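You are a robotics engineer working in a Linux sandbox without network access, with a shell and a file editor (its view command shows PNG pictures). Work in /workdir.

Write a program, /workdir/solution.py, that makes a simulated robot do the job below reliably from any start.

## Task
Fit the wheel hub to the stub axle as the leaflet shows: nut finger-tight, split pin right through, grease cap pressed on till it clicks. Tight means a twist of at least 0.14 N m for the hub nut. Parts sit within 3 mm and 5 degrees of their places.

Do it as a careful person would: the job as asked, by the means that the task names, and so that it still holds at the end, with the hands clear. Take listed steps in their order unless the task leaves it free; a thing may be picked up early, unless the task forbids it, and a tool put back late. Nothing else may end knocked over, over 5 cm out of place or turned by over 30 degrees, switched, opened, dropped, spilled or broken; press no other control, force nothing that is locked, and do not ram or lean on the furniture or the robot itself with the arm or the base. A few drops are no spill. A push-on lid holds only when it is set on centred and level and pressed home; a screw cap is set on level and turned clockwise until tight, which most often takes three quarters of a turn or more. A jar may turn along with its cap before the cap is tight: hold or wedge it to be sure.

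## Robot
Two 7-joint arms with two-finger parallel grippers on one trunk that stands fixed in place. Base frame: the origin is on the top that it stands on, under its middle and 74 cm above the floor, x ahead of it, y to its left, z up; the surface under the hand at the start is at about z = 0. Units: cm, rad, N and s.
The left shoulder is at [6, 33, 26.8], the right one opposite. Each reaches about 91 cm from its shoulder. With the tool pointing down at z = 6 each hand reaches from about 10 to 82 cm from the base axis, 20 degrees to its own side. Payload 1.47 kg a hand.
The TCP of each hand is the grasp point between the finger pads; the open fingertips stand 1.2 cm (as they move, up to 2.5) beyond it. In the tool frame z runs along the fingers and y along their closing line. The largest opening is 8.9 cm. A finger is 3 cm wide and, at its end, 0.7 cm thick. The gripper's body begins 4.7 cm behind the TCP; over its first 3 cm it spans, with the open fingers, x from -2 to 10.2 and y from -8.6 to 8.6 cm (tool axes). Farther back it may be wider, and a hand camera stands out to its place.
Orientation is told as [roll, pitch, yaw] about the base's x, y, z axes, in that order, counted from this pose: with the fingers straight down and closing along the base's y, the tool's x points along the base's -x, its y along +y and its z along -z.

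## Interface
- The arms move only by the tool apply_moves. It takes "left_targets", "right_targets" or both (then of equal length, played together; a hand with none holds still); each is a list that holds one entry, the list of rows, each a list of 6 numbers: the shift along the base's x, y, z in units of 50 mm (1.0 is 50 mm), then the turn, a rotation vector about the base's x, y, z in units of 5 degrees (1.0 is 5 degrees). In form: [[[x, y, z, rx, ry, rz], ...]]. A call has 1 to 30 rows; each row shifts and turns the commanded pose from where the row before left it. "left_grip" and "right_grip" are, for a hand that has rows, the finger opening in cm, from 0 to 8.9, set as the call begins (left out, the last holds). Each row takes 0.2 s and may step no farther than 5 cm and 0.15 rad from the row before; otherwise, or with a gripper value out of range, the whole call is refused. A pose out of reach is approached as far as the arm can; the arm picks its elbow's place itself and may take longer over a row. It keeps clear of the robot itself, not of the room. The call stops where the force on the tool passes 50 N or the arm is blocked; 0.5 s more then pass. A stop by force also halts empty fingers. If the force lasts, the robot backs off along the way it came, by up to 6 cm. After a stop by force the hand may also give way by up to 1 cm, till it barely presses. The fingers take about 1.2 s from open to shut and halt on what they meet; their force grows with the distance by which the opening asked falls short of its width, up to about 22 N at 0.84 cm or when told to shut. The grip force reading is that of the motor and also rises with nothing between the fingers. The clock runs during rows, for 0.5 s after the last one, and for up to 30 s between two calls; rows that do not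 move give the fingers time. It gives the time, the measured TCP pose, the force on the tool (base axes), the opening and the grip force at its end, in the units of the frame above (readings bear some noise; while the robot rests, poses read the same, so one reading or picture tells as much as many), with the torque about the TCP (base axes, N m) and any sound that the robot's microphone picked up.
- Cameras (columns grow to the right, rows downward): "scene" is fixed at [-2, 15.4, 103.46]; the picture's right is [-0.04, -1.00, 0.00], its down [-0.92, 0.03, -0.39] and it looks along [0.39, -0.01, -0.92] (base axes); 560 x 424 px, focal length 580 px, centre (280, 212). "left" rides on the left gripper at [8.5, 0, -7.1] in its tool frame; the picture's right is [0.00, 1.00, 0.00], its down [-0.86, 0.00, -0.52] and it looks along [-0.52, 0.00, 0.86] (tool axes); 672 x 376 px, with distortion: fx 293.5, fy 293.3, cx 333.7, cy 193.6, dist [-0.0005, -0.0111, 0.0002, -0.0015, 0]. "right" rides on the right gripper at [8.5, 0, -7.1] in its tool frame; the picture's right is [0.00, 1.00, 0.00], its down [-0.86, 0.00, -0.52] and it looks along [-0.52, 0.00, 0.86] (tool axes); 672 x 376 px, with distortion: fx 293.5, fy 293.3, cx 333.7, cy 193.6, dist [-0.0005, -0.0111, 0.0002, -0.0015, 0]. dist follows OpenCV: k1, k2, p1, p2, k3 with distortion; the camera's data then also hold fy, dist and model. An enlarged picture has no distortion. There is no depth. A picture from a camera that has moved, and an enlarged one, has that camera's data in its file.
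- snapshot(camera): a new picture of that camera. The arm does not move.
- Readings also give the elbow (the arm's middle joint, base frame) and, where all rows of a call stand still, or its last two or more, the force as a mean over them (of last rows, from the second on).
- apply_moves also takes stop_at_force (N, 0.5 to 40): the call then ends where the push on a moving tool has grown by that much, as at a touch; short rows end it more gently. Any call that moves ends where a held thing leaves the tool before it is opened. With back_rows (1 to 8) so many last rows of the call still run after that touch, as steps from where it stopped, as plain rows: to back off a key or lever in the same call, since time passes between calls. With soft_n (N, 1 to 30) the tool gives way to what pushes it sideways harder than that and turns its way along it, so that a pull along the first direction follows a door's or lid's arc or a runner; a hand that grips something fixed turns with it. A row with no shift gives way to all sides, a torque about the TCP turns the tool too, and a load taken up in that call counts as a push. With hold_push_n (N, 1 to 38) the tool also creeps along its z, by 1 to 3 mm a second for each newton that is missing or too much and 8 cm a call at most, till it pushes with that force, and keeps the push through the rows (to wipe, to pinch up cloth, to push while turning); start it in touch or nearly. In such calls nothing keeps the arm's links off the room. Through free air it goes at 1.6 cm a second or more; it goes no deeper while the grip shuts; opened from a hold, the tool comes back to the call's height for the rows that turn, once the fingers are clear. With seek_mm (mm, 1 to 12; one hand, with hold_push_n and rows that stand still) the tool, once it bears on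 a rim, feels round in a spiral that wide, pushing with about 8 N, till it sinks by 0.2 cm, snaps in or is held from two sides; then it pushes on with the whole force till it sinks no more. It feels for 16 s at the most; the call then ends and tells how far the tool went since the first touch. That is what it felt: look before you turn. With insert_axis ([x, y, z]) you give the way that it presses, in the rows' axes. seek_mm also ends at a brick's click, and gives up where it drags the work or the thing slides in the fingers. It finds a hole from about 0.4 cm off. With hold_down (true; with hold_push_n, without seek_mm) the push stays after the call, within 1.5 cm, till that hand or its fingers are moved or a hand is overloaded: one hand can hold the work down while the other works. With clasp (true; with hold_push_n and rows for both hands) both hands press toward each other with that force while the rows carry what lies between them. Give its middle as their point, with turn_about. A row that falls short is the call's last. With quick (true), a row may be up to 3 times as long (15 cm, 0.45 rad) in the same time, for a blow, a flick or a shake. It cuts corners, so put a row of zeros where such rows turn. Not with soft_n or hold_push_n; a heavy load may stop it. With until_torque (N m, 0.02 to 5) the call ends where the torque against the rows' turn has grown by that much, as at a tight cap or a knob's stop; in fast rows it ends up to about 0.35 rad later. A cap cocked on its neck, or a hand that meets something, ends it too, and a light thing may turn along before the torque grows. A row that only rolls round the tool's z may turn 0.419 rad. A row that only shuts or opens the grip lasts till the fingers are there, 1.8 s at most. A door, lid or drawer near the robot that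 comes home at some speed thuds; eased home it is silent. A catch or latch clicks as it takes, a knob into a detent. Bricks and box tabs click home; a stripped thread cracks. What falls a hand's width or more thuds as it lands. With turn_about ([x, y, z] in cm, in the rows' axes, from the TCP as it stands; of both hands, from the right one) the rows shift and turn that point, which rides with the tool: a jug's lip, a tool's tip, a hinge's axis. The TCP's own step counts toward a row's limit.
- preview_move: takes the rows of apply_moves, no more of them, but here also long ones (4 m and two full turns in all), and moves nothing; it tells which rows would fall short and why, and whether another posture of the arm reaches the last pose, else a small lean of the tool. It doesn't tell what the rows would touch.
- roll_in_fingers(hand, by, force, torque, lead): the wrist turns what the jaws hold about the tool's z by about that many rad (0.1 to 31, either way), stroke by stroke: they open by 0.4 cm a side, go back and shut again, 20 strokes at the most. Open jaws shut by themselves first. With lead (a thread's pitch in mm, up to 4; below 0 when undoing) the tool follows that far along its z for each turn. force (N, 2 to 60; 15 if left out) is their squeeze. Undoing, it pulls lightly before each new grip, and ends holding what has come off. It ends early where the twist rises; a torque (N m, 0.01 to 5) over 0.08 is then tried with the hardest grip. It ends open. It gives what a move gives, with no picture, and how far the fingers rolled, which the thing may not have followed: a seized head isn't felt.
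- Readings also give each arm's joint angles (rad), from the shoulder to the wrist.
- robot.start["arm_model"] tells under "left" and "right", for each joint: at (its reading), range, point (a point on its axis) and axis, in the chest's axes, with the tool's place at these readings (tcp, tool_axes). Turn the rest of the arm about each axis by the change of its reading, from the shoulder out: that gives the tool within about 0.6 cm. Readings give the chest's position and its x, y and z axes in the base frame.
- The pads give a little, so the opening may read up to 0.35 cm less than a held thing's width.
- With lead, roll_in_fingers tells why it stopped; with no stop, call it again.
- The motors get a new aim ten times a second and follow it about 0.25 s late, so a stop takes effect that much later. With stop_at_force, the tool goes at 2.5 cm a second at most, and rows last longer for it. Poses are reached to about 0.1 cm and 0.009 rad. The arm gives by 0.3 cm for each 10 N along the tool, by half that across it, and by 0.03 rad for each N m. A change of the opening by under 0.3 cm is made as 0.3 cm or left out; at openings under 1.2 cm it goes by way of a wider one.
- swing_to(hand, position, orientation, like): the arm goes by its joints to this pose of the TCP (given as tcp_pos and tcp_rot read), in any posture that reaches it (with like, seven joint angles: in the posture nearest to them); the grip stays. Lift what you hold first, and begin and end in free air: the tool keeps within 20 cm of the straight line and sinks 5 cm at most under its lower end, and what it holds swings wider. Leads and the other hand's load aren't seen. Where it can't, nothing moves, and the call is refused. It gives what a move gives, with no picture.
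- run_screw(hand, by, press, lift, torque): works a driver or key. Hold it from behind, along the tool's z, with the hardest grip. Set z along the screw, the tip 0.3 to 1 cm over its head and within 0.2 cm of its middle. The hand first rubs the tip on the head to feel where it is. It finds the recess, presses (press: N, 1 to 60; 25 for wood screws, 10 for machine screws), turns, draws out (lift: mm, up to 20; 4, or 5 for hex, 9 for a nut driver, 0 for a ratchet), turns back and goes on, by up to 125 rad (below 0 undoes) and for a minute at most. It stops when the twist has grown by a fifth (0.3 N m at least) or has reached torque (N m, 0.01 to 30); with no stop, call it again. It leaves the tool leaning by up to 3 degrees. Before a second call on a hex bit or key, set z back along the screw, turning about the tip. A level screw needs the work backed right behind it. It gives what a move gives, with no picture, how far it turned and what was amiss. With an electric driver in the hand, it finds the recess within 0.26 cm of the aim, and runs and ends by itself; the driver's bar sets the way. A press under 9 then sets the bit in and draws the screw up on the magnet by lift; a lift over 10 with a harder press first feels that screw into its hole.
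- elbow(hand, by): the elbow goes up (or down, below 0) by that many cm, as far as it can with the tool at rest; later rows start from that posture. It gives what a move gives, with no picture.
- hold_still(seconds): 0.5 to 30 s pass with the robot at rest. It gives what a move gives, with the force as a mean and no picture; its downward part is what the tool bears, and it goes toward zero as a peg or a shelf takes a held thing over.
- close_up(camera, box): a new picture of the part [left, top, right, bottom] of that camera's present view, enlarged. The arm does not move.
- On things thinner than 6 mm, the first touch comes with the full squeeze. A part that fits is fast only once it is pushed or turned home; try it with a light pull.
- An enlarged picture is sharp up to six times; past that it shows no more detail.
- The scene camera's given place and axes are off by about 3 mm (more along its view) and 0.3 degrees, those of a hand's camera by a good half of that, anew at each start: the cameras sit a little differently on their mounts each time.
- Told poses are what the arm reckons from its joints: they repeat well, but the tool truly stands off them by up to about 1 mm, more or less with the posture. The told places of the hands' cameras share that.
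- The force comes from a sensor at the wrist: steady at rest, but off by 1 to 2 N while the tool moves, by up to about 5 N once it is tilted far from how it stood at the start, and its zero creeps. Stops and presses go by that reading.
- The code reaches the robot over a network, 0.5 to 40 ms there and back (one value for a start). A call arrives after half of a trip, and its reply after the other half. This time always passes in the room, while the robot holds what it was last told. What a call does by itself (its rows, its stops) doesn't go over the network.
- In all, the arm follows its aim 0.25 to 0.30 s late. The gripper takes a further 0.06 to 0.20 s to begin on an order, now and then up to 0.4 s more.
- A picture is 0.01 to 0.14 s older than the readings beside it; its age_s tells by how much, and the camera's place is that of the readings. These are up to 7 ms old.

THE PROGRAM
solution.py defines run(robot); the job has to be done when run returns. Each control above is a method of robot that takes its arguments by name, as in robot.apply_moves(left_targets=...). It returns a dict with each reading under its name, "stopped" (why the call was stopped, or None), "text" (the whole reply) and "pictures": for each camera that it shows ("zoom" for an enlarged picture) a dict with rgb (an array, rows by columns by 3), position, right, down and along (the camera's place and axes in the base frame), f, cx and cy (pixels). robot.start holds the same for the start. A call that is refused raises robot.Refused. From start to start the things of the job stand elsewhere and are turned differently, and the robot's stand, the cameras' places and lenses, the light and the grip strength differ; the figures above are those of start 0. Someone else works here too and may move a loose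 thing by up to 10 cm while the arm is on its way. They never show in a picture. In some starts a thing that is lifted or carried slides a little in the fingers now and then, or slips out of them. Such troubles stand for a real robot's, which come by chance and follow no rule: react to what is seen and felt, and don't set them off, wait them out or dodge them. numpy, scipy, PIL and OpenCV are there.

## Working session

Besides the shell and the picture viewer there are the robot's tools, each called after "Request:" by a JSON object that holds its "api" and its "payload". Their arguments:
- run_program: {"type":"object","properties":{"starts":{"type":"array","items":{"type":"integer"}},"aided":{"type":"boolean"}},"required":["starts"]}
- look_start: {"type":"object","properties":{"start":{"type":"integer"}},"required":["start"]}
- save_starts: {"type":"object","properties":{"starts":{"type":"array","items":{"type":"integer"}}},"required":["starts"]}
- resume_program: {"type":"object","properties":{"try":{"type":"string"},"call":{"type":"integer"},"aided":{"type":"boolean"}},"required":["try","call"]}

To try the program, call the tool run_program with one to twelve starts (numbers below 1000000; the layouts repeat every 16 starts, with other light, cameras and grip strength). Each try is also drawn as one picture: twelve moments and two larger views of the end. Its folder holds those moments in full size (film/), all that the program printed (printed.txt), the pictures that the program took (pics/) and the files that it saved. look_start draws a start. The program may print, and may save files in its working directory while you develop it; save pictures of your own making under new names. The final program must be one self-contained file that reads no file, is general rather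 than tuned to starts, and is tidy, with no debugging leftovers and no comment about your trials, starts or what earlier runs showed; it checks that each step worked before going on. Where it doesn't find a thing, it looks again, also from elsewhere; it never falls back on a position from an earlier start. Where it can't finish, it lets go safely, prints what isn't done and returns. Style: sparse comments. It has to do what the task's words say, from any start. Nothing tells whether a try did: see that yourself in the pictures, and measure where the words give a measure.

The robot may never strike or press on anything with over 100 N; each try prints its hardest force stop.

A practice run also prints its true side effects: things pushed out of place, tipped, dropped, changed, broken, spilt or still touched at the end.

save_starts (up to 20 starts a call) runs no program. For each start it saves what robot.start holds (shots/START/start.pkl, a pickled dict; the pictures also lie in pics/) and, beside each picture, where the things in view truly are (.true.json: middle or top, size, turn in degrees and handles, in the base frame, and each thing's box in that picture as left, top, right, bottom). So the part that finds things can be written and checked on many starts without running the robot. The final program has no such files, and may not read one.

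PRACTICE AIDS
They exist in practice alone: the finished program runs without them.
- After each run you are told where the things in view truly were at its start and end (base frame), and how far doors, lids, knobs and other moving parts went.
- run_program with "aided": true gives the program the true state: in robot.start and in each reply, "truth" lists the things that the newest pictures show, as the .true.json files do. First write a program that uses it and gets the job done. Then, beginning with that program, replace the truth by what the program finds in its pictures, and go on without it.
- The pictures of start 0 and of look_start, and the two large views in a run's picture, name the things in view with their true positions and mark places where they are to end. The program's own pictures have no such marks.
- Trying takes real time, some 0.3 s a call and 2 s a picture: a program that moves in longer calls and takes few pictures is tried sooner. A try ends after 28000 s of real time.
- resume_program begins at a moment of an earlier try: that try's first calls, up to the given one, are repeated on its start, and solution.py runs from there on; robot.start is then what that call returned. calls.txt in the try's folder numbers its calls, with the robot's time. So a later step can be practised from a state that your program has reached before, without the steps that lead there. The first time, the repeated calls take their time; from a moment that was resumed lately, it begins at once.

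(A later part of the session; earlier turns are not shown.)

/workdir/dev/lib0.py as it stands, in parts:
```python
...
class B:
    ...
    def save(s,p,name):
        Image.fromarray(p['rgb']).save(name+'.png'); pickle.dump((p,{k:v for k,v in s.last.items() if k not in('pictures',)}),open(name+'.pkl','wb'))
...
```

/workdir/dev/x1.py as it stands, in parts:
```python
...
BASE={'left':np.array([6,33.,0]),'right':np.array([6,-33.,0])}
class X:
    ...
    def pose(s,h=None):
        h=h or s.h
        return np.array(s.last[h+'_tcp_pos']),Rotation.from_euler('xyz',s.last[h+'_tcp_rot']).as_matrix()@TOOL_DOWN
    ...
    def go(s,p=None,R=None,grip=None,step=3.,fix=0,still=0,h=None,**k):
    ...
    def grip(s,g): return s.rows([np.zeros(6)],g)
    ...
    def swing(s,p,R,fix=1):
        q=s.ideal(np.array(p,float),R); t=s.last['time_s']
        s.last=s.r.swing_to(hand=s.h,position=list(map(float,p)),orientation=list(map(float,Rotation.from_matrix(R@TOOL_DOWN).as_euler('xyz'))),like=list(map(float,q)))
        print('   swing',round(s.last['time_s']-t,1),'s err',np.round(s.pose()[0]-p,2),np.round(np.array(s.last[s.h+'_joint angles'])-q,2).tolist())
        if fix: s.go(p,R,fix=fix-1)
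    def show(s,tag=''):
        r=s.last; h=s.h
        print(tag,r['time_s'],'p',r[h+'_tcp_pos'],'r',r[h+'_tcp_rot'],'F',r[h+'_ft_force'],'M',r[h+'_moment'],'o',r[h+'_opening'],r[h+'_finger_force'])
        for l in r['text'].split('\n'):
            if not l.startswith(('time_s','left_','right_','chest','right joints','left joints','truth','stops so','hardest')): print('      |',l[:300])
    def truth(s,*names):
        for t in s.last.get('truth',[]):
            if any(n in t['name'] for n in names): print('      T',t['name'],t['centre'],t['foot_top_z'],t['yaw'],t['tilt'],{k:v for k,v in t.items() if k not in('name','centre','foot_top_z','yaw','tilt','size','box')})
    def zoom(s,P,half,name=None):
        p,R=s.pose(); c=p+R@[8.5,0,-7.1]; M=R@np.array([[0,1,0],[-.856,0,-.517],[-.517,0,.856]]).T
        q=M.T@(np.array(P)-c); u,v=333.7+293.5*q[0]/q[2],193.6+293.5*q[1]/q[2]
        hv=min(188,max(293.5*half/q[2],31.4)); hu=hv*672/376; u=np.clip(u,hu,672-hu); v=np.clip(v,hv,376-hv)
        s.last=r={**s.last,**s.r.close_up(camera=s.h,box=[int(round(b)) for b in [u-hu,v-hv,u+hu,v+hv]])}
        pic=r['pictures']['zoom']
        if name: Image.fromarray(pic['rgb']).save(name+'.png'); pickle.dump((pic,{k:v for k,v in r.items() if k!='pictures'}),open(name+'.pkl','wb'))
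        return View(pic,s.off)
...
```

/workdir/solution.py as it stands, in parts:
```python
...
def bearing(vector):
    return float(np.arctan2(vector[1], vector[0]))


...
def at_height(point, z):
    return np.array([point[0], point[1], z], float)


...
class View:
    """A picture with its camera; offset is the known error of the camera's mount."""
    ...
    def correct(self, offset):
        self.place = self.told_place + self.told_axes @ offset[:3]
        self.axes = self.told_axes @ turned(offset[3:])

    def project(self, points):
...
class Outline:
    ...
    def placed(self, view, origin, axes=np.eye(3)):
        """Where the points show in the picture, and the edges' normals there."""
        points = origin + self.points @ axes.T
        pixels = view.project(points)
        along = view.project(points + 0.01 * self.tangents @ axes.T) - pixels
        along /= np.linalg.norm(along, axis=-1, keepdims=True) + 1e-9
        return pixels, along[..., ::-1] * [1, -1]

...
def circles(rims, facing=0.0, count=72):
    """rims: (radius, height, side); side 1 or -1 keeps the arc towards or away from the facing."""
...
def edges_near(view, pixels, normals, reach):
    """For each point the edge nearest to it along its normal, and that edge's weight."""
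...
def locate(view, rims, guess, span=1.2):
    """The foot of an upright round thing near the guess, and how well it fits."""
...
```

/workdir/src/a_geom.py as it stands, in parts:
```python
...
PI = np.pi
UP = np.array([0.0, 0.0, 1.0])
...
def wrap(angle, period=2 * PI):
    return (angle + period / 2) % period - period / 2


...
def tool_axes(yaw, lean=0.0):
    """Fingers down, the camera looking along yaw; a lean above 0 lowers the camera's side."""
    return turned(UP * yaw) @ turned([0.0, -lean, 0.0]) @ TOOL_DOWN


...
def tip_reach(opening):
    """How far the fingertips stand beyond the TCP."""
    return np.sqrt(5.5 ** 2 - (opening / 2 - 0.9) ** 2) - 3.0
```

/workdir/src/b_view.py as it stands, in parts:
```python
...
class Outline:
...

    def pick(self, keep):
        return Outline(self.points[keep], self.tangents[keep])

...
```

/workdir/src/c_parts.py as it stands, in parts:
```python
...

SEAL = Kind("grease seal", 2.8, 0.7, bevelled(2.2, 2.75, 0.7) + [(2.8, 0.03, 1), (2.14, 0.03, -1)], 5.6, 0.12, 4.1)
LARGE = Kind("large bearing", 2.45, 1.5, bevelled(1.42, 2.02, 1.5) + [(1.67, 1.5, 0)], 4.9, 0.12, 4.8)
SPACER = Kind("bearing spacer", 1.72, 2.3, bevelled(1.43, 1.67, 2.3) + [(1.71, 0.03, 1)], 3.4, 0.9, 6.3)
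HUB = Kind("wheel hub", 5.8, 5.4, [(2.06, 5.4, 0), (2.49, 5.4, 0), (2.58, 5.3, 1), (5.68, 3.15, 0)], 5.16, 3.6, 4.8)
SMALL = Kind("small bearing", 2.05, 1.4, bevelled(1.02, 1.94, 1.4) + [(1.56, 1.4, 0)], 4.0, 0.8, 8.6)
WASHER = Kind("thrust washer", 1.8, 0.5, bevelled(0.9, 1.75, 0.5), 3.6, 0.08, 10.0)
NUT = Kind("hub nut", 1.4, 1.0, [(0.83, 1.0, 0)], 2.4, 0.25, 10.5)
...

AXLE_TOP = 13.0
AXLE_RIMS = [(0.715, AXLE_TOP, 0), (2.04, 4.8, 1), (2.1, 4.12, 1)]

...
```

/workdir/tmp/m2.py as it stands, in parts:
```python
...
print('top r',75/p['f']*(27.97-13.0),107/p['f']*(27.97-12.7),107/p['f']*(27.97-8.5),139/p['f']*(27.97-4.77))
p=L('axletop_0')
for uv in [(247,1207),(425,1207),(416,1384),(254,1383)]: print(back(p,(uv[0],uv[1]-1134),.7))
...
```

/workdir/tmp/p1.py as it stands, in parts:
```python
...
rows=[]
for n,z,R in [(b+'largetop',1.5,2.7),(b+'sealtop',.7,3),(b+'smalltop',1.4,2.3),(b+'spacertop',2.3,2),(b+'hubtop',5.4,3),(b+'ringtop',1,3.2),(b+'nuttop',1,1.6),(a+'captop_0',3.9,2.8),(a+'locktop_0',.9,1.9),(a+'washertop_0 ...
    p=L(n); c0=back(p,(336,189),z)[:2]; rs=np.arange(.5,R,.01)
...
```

View /workdir/tmp/a.png

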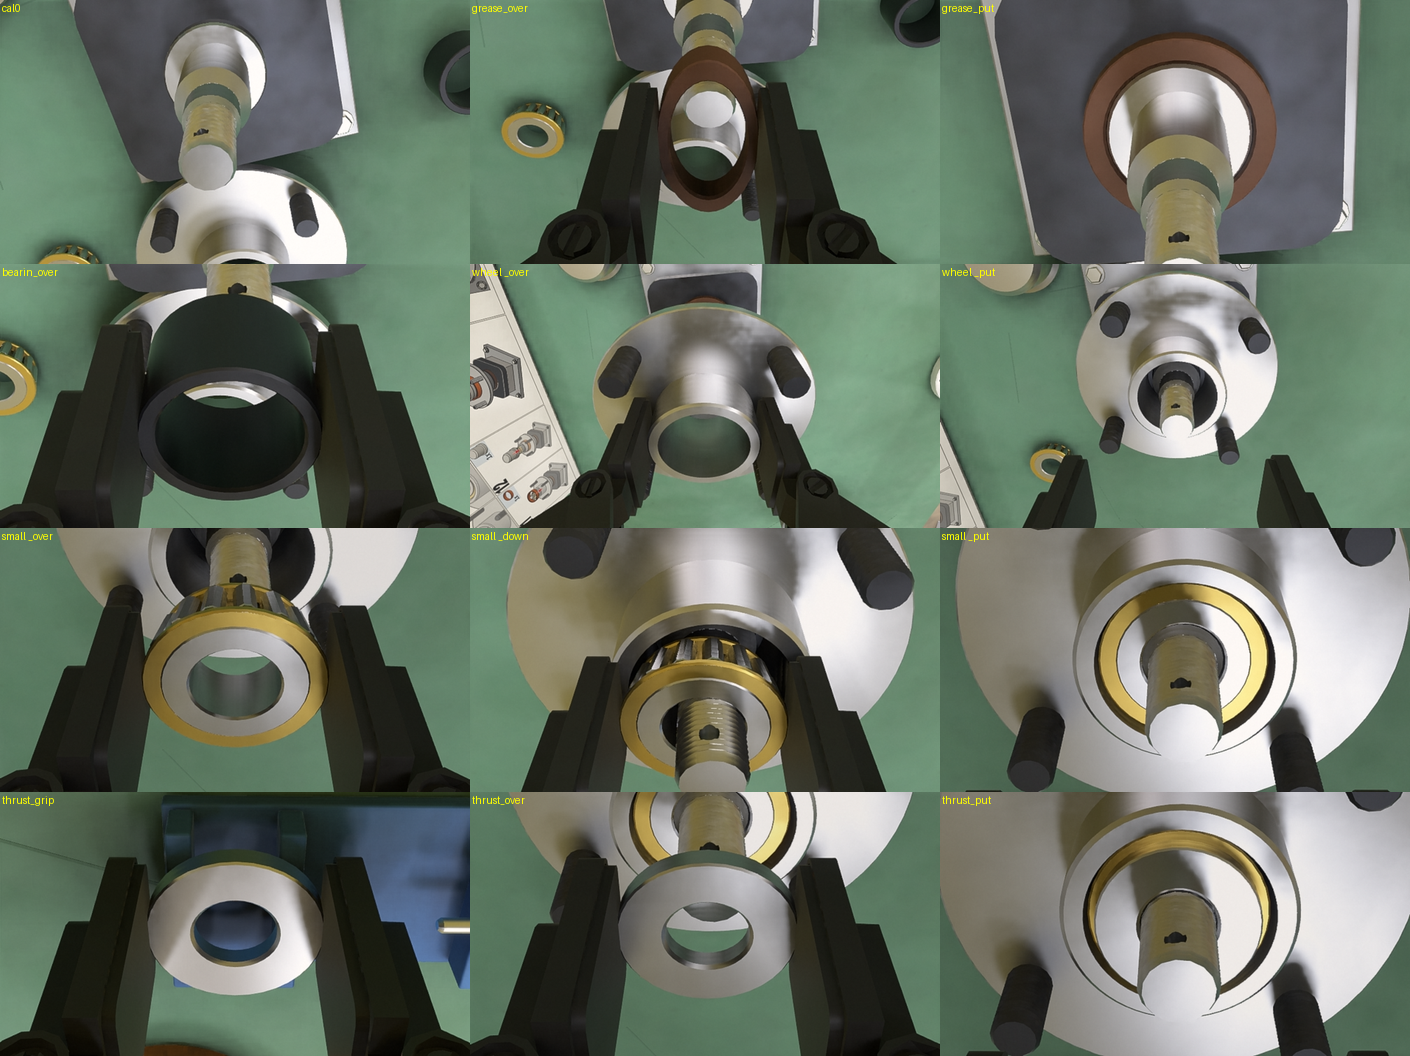

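```bash
cd /workdir; cat > tmp/p3.py <<'EOF'
import sys; sys.path.insert(0,'/workdir')
from solution import *
from scipy.signal import find_peaks
def L(n): return View(pickle.load(open('/workdir/runs/'+n+'.pkl','rb'))[0])
def bundle(views,A):
    x=np.r_[np.zeros(6),A,0.715,13.0,2.04,4.85,2.1,4.2]
    for reach in (5,3,2,1.5):
        obs=[]
        rims=lambda x:[(x[8],x[9],0),(x[10],x[11],1),(x[12],x[13],1)]
        for v in views:
            v.correct(x[:6]); P=at_height(x[6:8],0)
            if reach==5: P=locate(v,rims(x),P,.5)[0]
            fa=bearing(v.place-P); o=circles(rims(x),fa); px,n=o.placed(v,P); f,w=edges_near(v,px,n,min(reach,2.5)); obs.append((v,fa,f,n,w))
        def res(x):
            out=[x[:3]/.15,x[3:6]/.003,[(x[13]-4.2)/.001]]
            for v,fa,f,n,w in obs:
                v.correct(x[:6]); P=at_height(x[6:8],0); out.append(((v.project(circles(rims(x),fa).points+P)-f)*n).sum(1)*w*.5)
            return np.concatenate(out)
        x=least_squares(res,x,loss='cauchy',f_scale=1,x_scale=[.1]*3+[.003]*3+[.1]*8).x; r=res(x)
    print(np.round(x,3),np.median(np.abs(r)))
    return x
V=[L(f'009_start6/cal{k}') for k in range(6)]
x=bundle(V,[36.89,-15.44])
V0=[L(f'003_start0/{k}') for k in ('axle0_0','axle1_0','axle2_0','axletop_0','axletop_1')]
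x0=bundle(V0,[34,12.9])
t=[]
for v,x in [(V[0],x),(V[1],x),(V0[1],x0),(V0[4],x0)]:
    im=cv2.resize(v.rgb,None,fx=2,fy=2,interpolation=cv2.INTER_CUBIC); P=at_height(x[6:8],0)
    for u in v.project(circles([(x[8],x[9],0),(x[10],x[11],1),(x[12],x[13],1)],bearing(v.place-P),36).points+P): cv2.circle(im,(int(u[0]*2+1),int(u[1]*2+1)),1,(255,0,0),-1)
    t.append(im[:,472:872])
Image.fromarray(np.hstack(t)).save('tmp/a.png')
EOF
python3 tmp/p3.py
```

```text
[ 7.0000e-03  6.0000e-02 -5.3300e-01 -1.0000e-03  0.0000e+00 -1.0000e-03
  3.6895e+01 -1.5440e+01  7.0000e-01  1.3396e+01  2.0350e+00  5.3840e+00
  2.0210e+00  4.2000e+00] 0.2286559067065382
[ 8.1000e-02 -1.3100e-01  2.7000e-02 -0.0000e+00 -3.0000e-03  5.0000e-03
  3.3941e+01  1.2879e+01  6.9000e-01  1.2947e+01  2.0230e+00  4.7700e+00
  2.0710e+00  4.2000e+00] 0.1066359024411363
```

View /workdir/tmp/a.png

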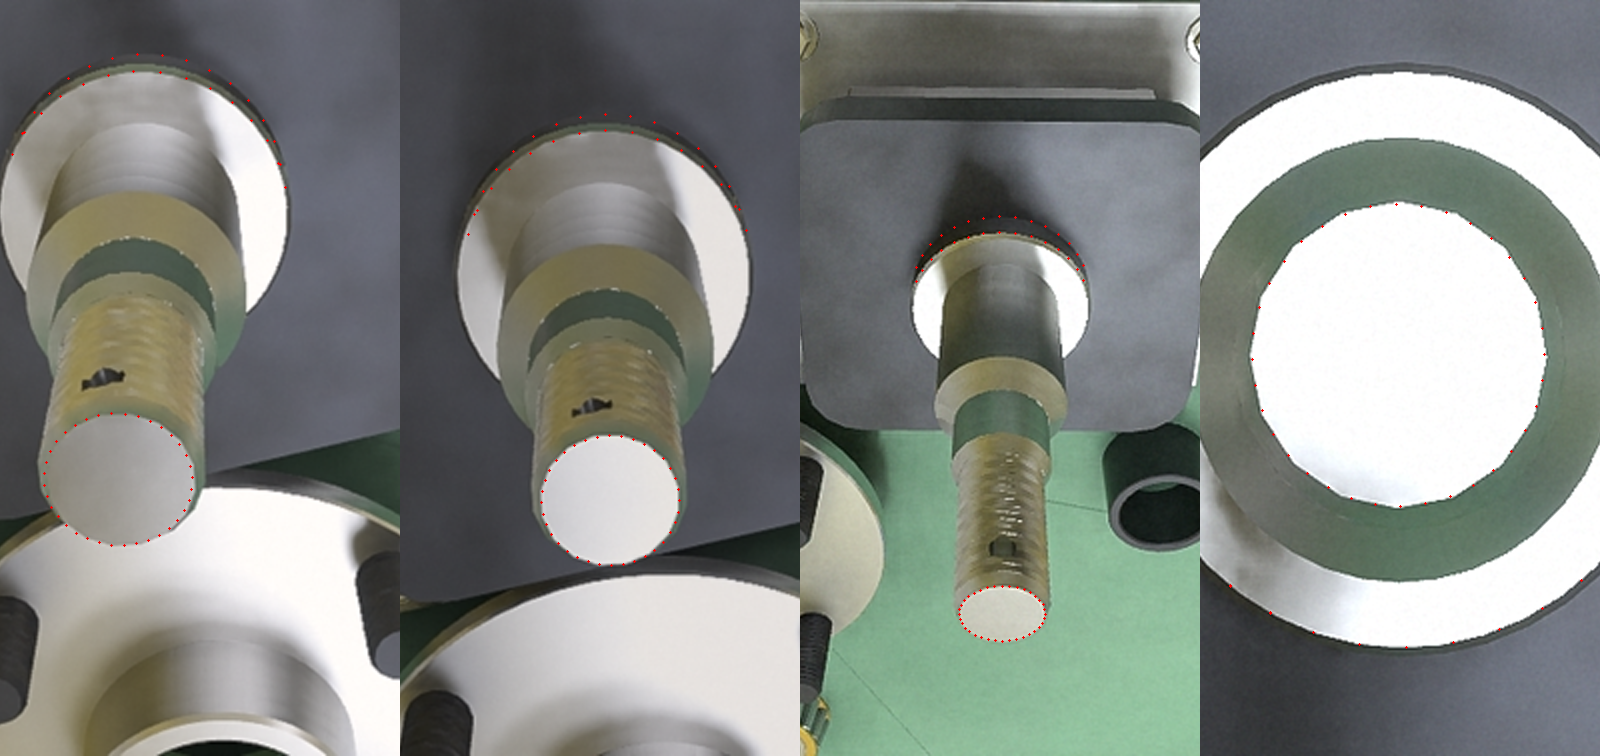

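```bash
cd /workdir; python3 - <<'EOF'
s=open('src/c_parts.py').read()
s=s.replace("AXLE_TOP = 13.0","AXLE_TOP = 13.1").replace("[(0.715, AXLE_TOP, 0), (2.04, 4.8, 1), (2.1, 4.12, 1)]","[(0.7, AXLE_TOP, 0), (2.03, 5.0, 1)]")
s=s.replace("5.6, 0.12, 4.1)","5.6, 0.2, 4.2)").replace("4.9, 0.12, 4.8)","4.9, 0.12, 5.0)").replace("3.4, 0.9, 6.3","3.4, 0.9, 6.5")
open('src/c_parts.py','w').write(s)
s=open('dev/e3.py').read()
head=s.split("    def pick")[0]
body='''
def steps(b,T,A,ya):
    h=b.h
    def pick(K,name,z0=0,yaw=None,g=0):
        P=at_height(T[name]['centre'],z0); yaw=bearing(P-BASE[h])+PI if yaw is None else yaw; R=tool_axes(yaw)
        b.swing(at_height(P,20),R,fix=0); b.go(at_height(P,z0+K.height+7),R,grip=min(8.9,K.width+1.4))
        P,q=locate(b.zoom(P+UP*K.height,K.radius+.8,K.name[:6]+'_look'),K.rims,P); print(name,np.round(P,3),round(q,2),T[name]['centre'])
        G=P+UP*(K.tips+tip_reach(K.width))
        b.go(G+UP*1,R); b.go(G,R,fix=2)
        b.grip(g); b.show('gripped'); p,R=b.pose(); rel=R.T@(P-p)
        b.zoom(P+UP*K.height,K.radius+.8,K.name[:6]+'_grip')
        b.go(at_height(P,19))
        return rel
    def put(K,name,rel,lowest,release=True):
        R=tool_axes(ya); 
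        b.swing(at_height(A,21)-R@rel*[1,1,0],R,fix=0)
        b.go(at_height(A,13.6)-R@rel,R,fix=3); b.show('over'); print('    err',np.round(b.pose()[0]+b.pose()[1]@rel-A,3))
        b.zoom(A+UP*(13.6+K.height*.6),K.radius+.8,K.name[:6]+'_over'); b.truth(name)
        b.go(at_height(A,lowest)-R@rel,R,step=.4,stop_at_force=6); b.show('down'); print('    foot',np.round(b.pose()[0]+b.pose()[1]@rel-A,3))
        if not release: return
        b.grip(min(8.9,K.width+.9)); b.go(at_height(A,19),R); 
        b.zoom(A+UP*(K.seat+K.height),K.radius+1,K.name[:6]+'_put'); b.truth(name)
    return pick,put
'''
main='''    pick,put=steps(b,T,A,ya)
    for K,name in [(SEAL,'brown grease seal'),(LARGE,'large taper bearing'),(SPACER,'black bearing spacer'),(HUB,'wheel hub'),(SMALL,'small taper bearing'),(WASHER,'thrust washer')]:
        yaw=None
        if K is HUB: yaw=np.radians(T[name]['yaw']); a=bearing(np.array(T[name]['centre'])-BASE[h])+PI; yaw=a+wrap(yaw-a,PI/2)
        if K is WASHER: yaw=np.radians(T[name]['yaw'])+PI/2*3+ (0)
        if K is LARGE: yaw=wy
        rel=pick(K,name,1.3 if K is WASHER else 0,yaw,5.1 if K is SEAL else 0); put(K,name,rel,K.seat-.5)
    name='hub nut'; a=bearing(np.array(T[name]['centre'])-BASE[h])+PI*1.3; yaw=a+wrap(np.radians(T[name]['yaw']+90)-a,PI/3)
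    rel=pick(NUT,name,0,yaw); put(NUT,name,rel,11,False)
    b.zoom(A+UP*13,2.5,'nut0'); b.truth('nut')
    for i in range(5):
        b.last=robot.roll_in_fingers(hand=h,by=31 if i else 6.28,force=15,torque=.2,lead=1.5); b.show('roll'); b.zoom(A+UP*12,2.5,f'nut{i+1}'); b.truth('hub nut')
'''
open('dev/steps.py','w').write(body)
open('dev/e4.py','w').write(head+main)
EOF
cat src/a_geom.py src/b_view.py src/c_parts.py dev/x1.py dev/steps.py dev/e4.py > solution.py
```

```text
(no output)
```

Request:
{"api": "run_program", "payload": {"starts": [6], "aided": true}}

```text
start 6: the program ran to its end; ended at 243 s after 162 calls; force stops 1, the hardest at 54 N; side effects: none; picture: runs/010_start6/film.png
truly, at the start (base frame, cm): brown grease seal middle [17.1, -1.2, 0.4], turned 71.0 degrees; large taper bearing middle [44.1, -20.9, 0.8], turned -22.0 degrees; black bearing spacer middle [25.9, -20.8, 1.1], turned 67.0 degrees; wheel hub middle [30.1, -6.7, 2.7], turned -142.0 degrees; small taper bearing middle [37.8, 0.9, 0.7], turned 130.0 degrees; thrust washer middle [64.8, -20.6, 1.5], turned -39.0 degrees; slotted nut lock middle [35.4, -38.2, 0.9], turned 5.0 degrees; split pin middle [69.6, -24.6, 1.5], turned -39.0 degrees; orange centring ring middle [58.0, -26.3, 0.5], turned -162.0 degrees; hub nut middle [36.7, -25.7, 0.5], turned -160.0 degrees; grease cap middle [48.8, -13.5, 1.9], turned -60.0 degrees; leaflet middle [54.7, 10.0, 13.3], turned -50.0 degrees; ribbed parts rest middle [67.4, -22.7, 0.7], turned -39.0 degrees
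truly, at the end (base frame, cm): brown grease seal middle [16.4, -1.2, 0.4], turned 78.0 degrees; large taper bearing middle [36.8, -15.5, 5.8], turned 153.0 degrees; wheel hub middle [36.8, -15.5, 7.8], turned 130.0 degrees; small taper bearing middle [36.8, -15.5, 9.5], turned 32.0 degrees; thrust washer middle [36.8, -15.5, 10.4], turned -143.0 degrees; slotted nut lock middle [35.4, -38.2, 0.9], turned 5.0 degrees; split pin middle [69.6, -24.6, 1.5], turned -39.0 degrees; orange centring ring middle [58.0, -26.3, 0.5], turned -162.0 degrees; hub nut middle [36.5, -25.5, 0.5], turned -160.0 degrees; grease cap middle [48.8, -13.5, 1.9], turned -60.0 degrees; leaflet middle [54.7, 10.0, 13.3], turned -50.0 degrees; ribbed parts rest middle [67.4, -22.7, 0.7], turned -39.0 degrees
82]
      T thrust washer [36.8, -15.5, 10.4] [10.2, 10.7] -142.0 0 {}
   swing 3.2 s err [-0.05  0.    0.02] [0.01, -0.0, -0.01, 0.0, -0.0, -0.0, 0.0]
hub nut [ 3.6791e+01 -2.5619e+01 -2.1000e-02] 1.0 [36.7, -25.7, 0.5]
gripped 172.9 p [36.85, -25.56, 3.34] r [-0.021, 0.023, -2.267] F [-0.6, -3.9, 11.3] M [0.58, -0.02, 0.26] o 3.0 0.0
      | stopped in row 1 (right hand): the force on the tool passed its limit at 54 N (the readings are from after the stop); the commanded pose is now the measured one
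   swing 3.0 s err [-0.03  0.04  0.01] [-0.02, -0.0, 0.02, 0.0, 0.0, -0.0, -0.0]
over 181.2 p [37.07, -15.53, 16.95] r [0.0, -0.005, 2.273] F [0.3, -0.2, -0.3] M [0.03, 0.06, 0.0] o 3.64 0.1
    err [ 2.7000e-02 -3.0000e-03  1.3596e+01]
      T hub nut [36.5, -25.5, 0.5] [0.0, 1.0] -160.0 0 {}
down 183.3 p [36.98, -15.55, 14.34] r [-0.002, 0.002, 2.272] F [0.0, -0.2, -0.4] M [0.03, 0.02, 0.01] o 3.64 0.1
    foot [-0.042 -0.036 10.985]
      T slotted nut lock [35.4, -38.2, 0.9] [0.0, 1.7] 5.0 0 {}
      T hub nut [36.5, -25.5, 0.5] [0.0, 1.0] -160.0 0 {}
roll 195.1 p [36.84, -15.65, 14.31] r [0.0, 0.005, 2.231] F [0.0, -0.2, -0.4] M [0.04, 0.02, 0.01] o 2.52 0.1
      | fingers rolled: 0.017
      | strokes: 2
      | stopped: the twist at the wrist rose to the torque asked for
      T hub nut [36.5, -25.5, 0.5] [0.0, 1.0] -160.0 0 {}
roll 207.3 p [36.83, -15.66, 14.3] r [-0.004, 0.005, 2.147] F [0.1, -0.4, -0.2] M [0.06, 0.02, 0.01] o 2.52 0.2
      | fingers rolled: 0.017
      | strokes: 2
      | stopped: the twist at the wrist rose to the torque asked for
      T hub nut [36.5, -25.5, 0.5] [0.0, 1.0] -160.0 0 {}
roll 219.4 p [36.85, -15.67, 14.3] r [-0.004, 0.005, 2.128] F [0.1, -0.4, 0.0] M [0.07, 0.03, 0.01] o 2.52 0.0
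      | fingers rolled: 0.0
      | strokes: 2
      | stopped: the twist at the wrist rose to the torque asked for
      T hub nut [36.5, -25.5, 0.5] [0.0, 1.0] -160.0 0 {}
roll 231.2 p [36.84, -15.67, 14.3] r [-0.005, 0.005, 2.129] F [0.4, -0.4, -0.2] M [0.06, 0.08, 0.01] o 2.52 0.0
      | fingers rolled: 0.0
      | strokes: 2
      | stopped: the twist at the wrist rose to the torque asked for
      T hub nut [36.5, -25.5, 0.5] [0.0, 1.0] -160.0 0 {}
roll 243.2 p [36.84, -15.68, 14.29] r [-0.005, 0.007, 2.138] F [0.3, -0.5, -0.3] M [0.09, 0.06, 0.0] o 2.52 0.1
      | fingers rolled: 0.0
      | strokes: 2
      | stopped: the twist at the wrist rose to the torque asked for
      T hub nut [36.5, -25.5, 0.5] [0.0, 1.0] -160.0 0 {}
```

```bash
cd /workdir; cat runs/010_start6/printed.txt | grep -v -e swing -e '^cal [0-9]' -e 'axle \[' -e 'changed by as much' | cut -c1-330 | sed 's/, /,/g' | head -64; tail -12 runs/010_start6/calls.txt
```

```text
[ 35.76595629 -15.18740887   0.        ]
   after [-0.015 -0.015 -0.006]
   after [ 0.029  0.024 -0.01 ]
   after [-0.028 -0.031 -0.046]
   after [-0.035 -0.046 -0.03 ]
   after [ 0.037 -0.022 -0.018]
   after [-0.009  0.037 -0.004]
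cal [-1.50000e-02 -9.86000e-02 -1.41000e-01 -2.00000e-04  1.10000e-03
 -7.00000e-04  3.68806e+01 -1.54328e+01 -2.60000e-03]
brown grease seal [17.279 -1.123  0.045] 0.8 [17.1,-1.2,0.4]
gripped 30.0 p [17.19,-1.12,2.42] r [0.002,0.003,-1.901] F [-0.1,0.1,1.7] M [0.04,0.11,-0.01] o 5.16 0.9
over 37.6 p [36.99,-15.29,15.98] r [-0.005,0.0,2.278] F [0.2,-0.2,-0.3] M [0.03,0.05,0.0] o 5.08 0.0
    err [ 0.07   0.084 13.607]
      T brown grease seal [16.4,-1.2,0.4] [0.0,0.7] 78.0 0 {}
down 42.4 p [36.96,-15.32,8.5] r [-0.004,0.0,2.269] F [-0.7,-0.6,1.3] M [0.02,0.0,0.01] o 5.08 0.0
    foot [0.038 0.053 6.127]
      T brown grease seal [16.4,-1.2,0.4] [0.0,0.7] 78.0 0 {}
large taper bearing [ 44.369 -20.939   0.058] 0.88 [44.1,-20.9,0.8]
gripped 56.2 p [44.42,-21.02,2.55] r [-0.002,0.004,-0.866] F [-0.6,-0.1,2.8] M [-0.01,0.06,0.0] o 4.76 27.7
over 65.8 p [36.82,-15.39,16.15] r [-0.009,0.0,2.272] F [0.5,-0.2,-1.0] M [0.04,0.08,0.01] o 4.4 27.3
    err [-3.000e-03 -1.900e-02  1.366e+01]
      T large taper bearing [36.8,-15.4,13.6] [12.8,14.5] 153.0 1 {}
down 69.3 p [36.78,-15.44,11.39] r [0.002,0.0,2.262] F [-0.7,-2.4,-0.1] M [-0.08,0.12,0.0] o 4.36 26.2
    foot [-0.065 -0.087  8.901]
      T large taper bearing [36.7,-15.6,5.8] [5.0,6.5] 154.0 0 {}
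black bearing spacer [ 2.6025e+01 -2.0664e+01 -1.2000e-02] 0.89 [25.9,-20.8,1.1]
gripped 80.3 p [26.05,-20.59,3.28] r [-0.002,0.0,-2.592] F [-0.1,0.1,0.2] M [0.02,0.05,0.01] o 3.4 28.5
over 88.0 p [36.94,-15.48,16.77] r [-0.003,0.002,2.264] F [0.0,-0.3,-0.5] M [0.04,0.0,0.0] o 3.4 28.2
    err [-1.100e-02 -3.600e-02  1.348e+01]
      T black bearing spacer [36.8,-15.3,14.6] [13.4,15.7] -15.0 0 {}
down 91.8 p [36.92,-15.57,11.54] r [-0.002,0.002,2.264] F [0.3,-0.6,-0.3] M [-0.05,0.09,0.0] o 3.4 27.8
    foot [-0.033 -0.128  8.25 ]
      T black bearing spacer [36.8,-15.6,7.6] [6.5,8.8] -11.0 0 {}
wheel hub [30.299 -6.575  0.031] 0.84 [30.1,-6.7,2.7]
gripped 103.1 p [30.35,-6.62,5.91] r [0.002,0.011,-2.478] F [-0.3,0.4,0.6] M [0.17,0.23,0.04] o 5.2 27.9
over 111.6 p [36.9,-15.53,19.47] r [0.005,0.003,2.271] F [0.3,0.0,-8.7] M [0.0,0.04,0.0] o 5.2 27.6
    err [ 0.018 -0.02  13.594]
      T wheel hub [36.8,-15.4,16.3] [13.5,19.1] 130.0 1 {}
down 117.0 p [36.9,-15.6,11.01] r [0.0,0.0,2.27] F [0.4,-1.1,-8.7] M [0.02,0.04,0.0] o 5.2 27.6
    foot [ 0.029 -0.057  5.134]
      T wheel hub [36.8,-15.5,7.8] [5.1,10.5] 130.0 0 {}
small taper bearing [37.994  0.884  0.053] 0.91 [37.8,0.9,0.7]
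gripped 128.6 p [37.96,0.96,3.19] r [0.0,0.0,-2.32] F [0.2,-0.2,-0.2] M [0.04,0.05,0.02] o 4.04 27.4
over 136.1 p [36.92,-15.46,16.71] r [-0.005,0.005,2.271] F [0.4,-0.4,-0.7] M [0.06,0.07,0.01] o 4.04 26.4
    err [-0.018 -0.054 13.575]
      T small taper bearing [36.9,-15.4,14.3] [13.6,15.0] 33.0 1 {}
down 139.1 p [36.9,-15.55,12.97] r [0.0,-0.002,2.27] F [-0.7,-1.4,1.1] M [-0.04,0.08,0.03] o 4.04 26.9
    foot [-0.064 -0.137  9.836]
      T small taper bearing [36.8,-15.5,9.5] [8.8,10.2] 33.0 0 {}
thrust washer [ 64.999 -20.727   1.349] 0.68 [64.8,-20.6,1.5]
gripped 150.6 p [65.04,-20.78,3.86] r [0.0,0.002,-2.253] F [0.5,0.0,0.1] M [0.0,0.07,0.01] o 3.6 27.7
over 158.8 p [36.84,-15.46,16.17] r [-0.003,-0.002,2.269] F [0.3,-0.1,-0.7] M [0.02,0.05,0.0] o 3.6 27.9
    err [ 0.018  0.015 13.662]
      T thrust washer [36.8,-15.4,14.0] [13.7,14.2] -140.0 0 {}
down 161.6 p [36.86,-15.56,12.99] r [-0.003,-0.002,2.269] F [-0.9,-0.8,0.6] M [0.04,0.03,0.01] o 3.6 27.1
    foot [ 0.038 -0.085 10.482]
      T thrust washer [36.8,-15.5,10.4] [10.2,10.7] -142.0 0 {}
hub nut [ 3.6791e+01 -2.5619e+01 -2.1000e-02] 1.0 [36.7,-25.7,0.5]
gripped 172.9 p [36.85,-25.56,3.34] r [-0.021,0.023,-2.267] F [-0.6,-3.9,11.3] M [0.58,-0.02,0.26] o 3.0 0.0
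      | stopped in row 1 (right hand): the force on the tool passed its limit at 54 N (the readings are from after the stop); the commanded pose is now the measured one
over 181.2 p [37.07,-15.53,16.95] r [0.0,-0.005,2.273] F [0.3,-0.2,-0.3] M [0.03,0.06,0.0] o 3.64 0.1
    err [ 2.7000e-02 -3.0000e-03  1.3596e+01]
      T hub nut [36.5,-25.5,0.5] [0.0,1.0] -160.0 0 {}
down 183.3 p [36.98,-15.55,14.34] r [-0.002,0.002,2.272] F [0.0,-0.2,-0.4] M [0.03,0.02,0.01] o 3.64 0.1
151 183.3 s apply_moves
152 183.3 s close_up
153 195.1 s roll_in_fingers
154 195.1 s close_up
155 207.3 s roll_in_fingers
156 207.4 s close_up
157 219.4 s roll_in_fingers
158 219.5 s close_up
159 231.2 s roll_in_fingers
160 231.2 s close_up
161 243.2 s roll_in_fingers
162 243.2 s close_up
```

```bash
cd /workdir; grep -n swing runs/010_start6/calls.txt | tail -3; sed -n 132,140p runs/010_start6/calls.txt; cat > dev/s6.py <<'EOF'
T={n:dict(centre=c,yaw=y) for n,c,y in [('brown grease seal',[16.4,-1.2,.4],0),('slotted nut lock',[35.4,-38.2,.9],5),('split pin',[69.6,-24.6,1.5],-39),('orange centring ring',[58,-26.3,.5],0),('hub nut',[36.7,-25.7,.5],-160),('grease cap',[48.8,-13.5,1.9],0)]}
A=np.array([36.88,-15.433,0]); OFF=np.array([-.015,-.0986,-.141,-2e-4,1.1e-3,-7e-4]); ya=np.radians(130)
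EOF
cat > dev/e5.py <<'EOF'
def run(robot):
    h='right'; b=X(robot,h); b.off=OFF
    pick,put=steps(b,T,A,ya)
    name='hub nut'
    rel=pick(NUT,name,0,np.radians(110)); put(NUT,name,rel,11,False)
    b.zoom(A+UP*13,2.5,'nut0'); b.truth('hub nut')
    for i in range(6):
        b.last=robot.roll_in_fingers(hand=h,by=31 if i else 6.28,force=15,torque=.2,lead=1.5); b.show('roll'); b.zoom(A+UP*12,2.5,f'nut{i+1}'); b.truth('hub nut')
        if 'twist' in b.last['text'] and i>2: break
EOF
cat src/a_geom.py src/b_view.py src/c_parts.py dev/x1.py dev/steps.py dev/s6.py dev/e5.py > solution.py
```

```text
125:125 155.6 s swing_to
135:135 166.9 s swing_to
145:145 177.9 s swing_to
132 162.6 s apply_moves
133 163.7 s apply_moves
134 163.7 s close_up
135 166.9 s swing_to
136 168.5 s apply_moves
137 168.5 s close_up
138 169.7 s apply_moves
139 170.5 s apply_moves
140 171.2 s apply_moves
```

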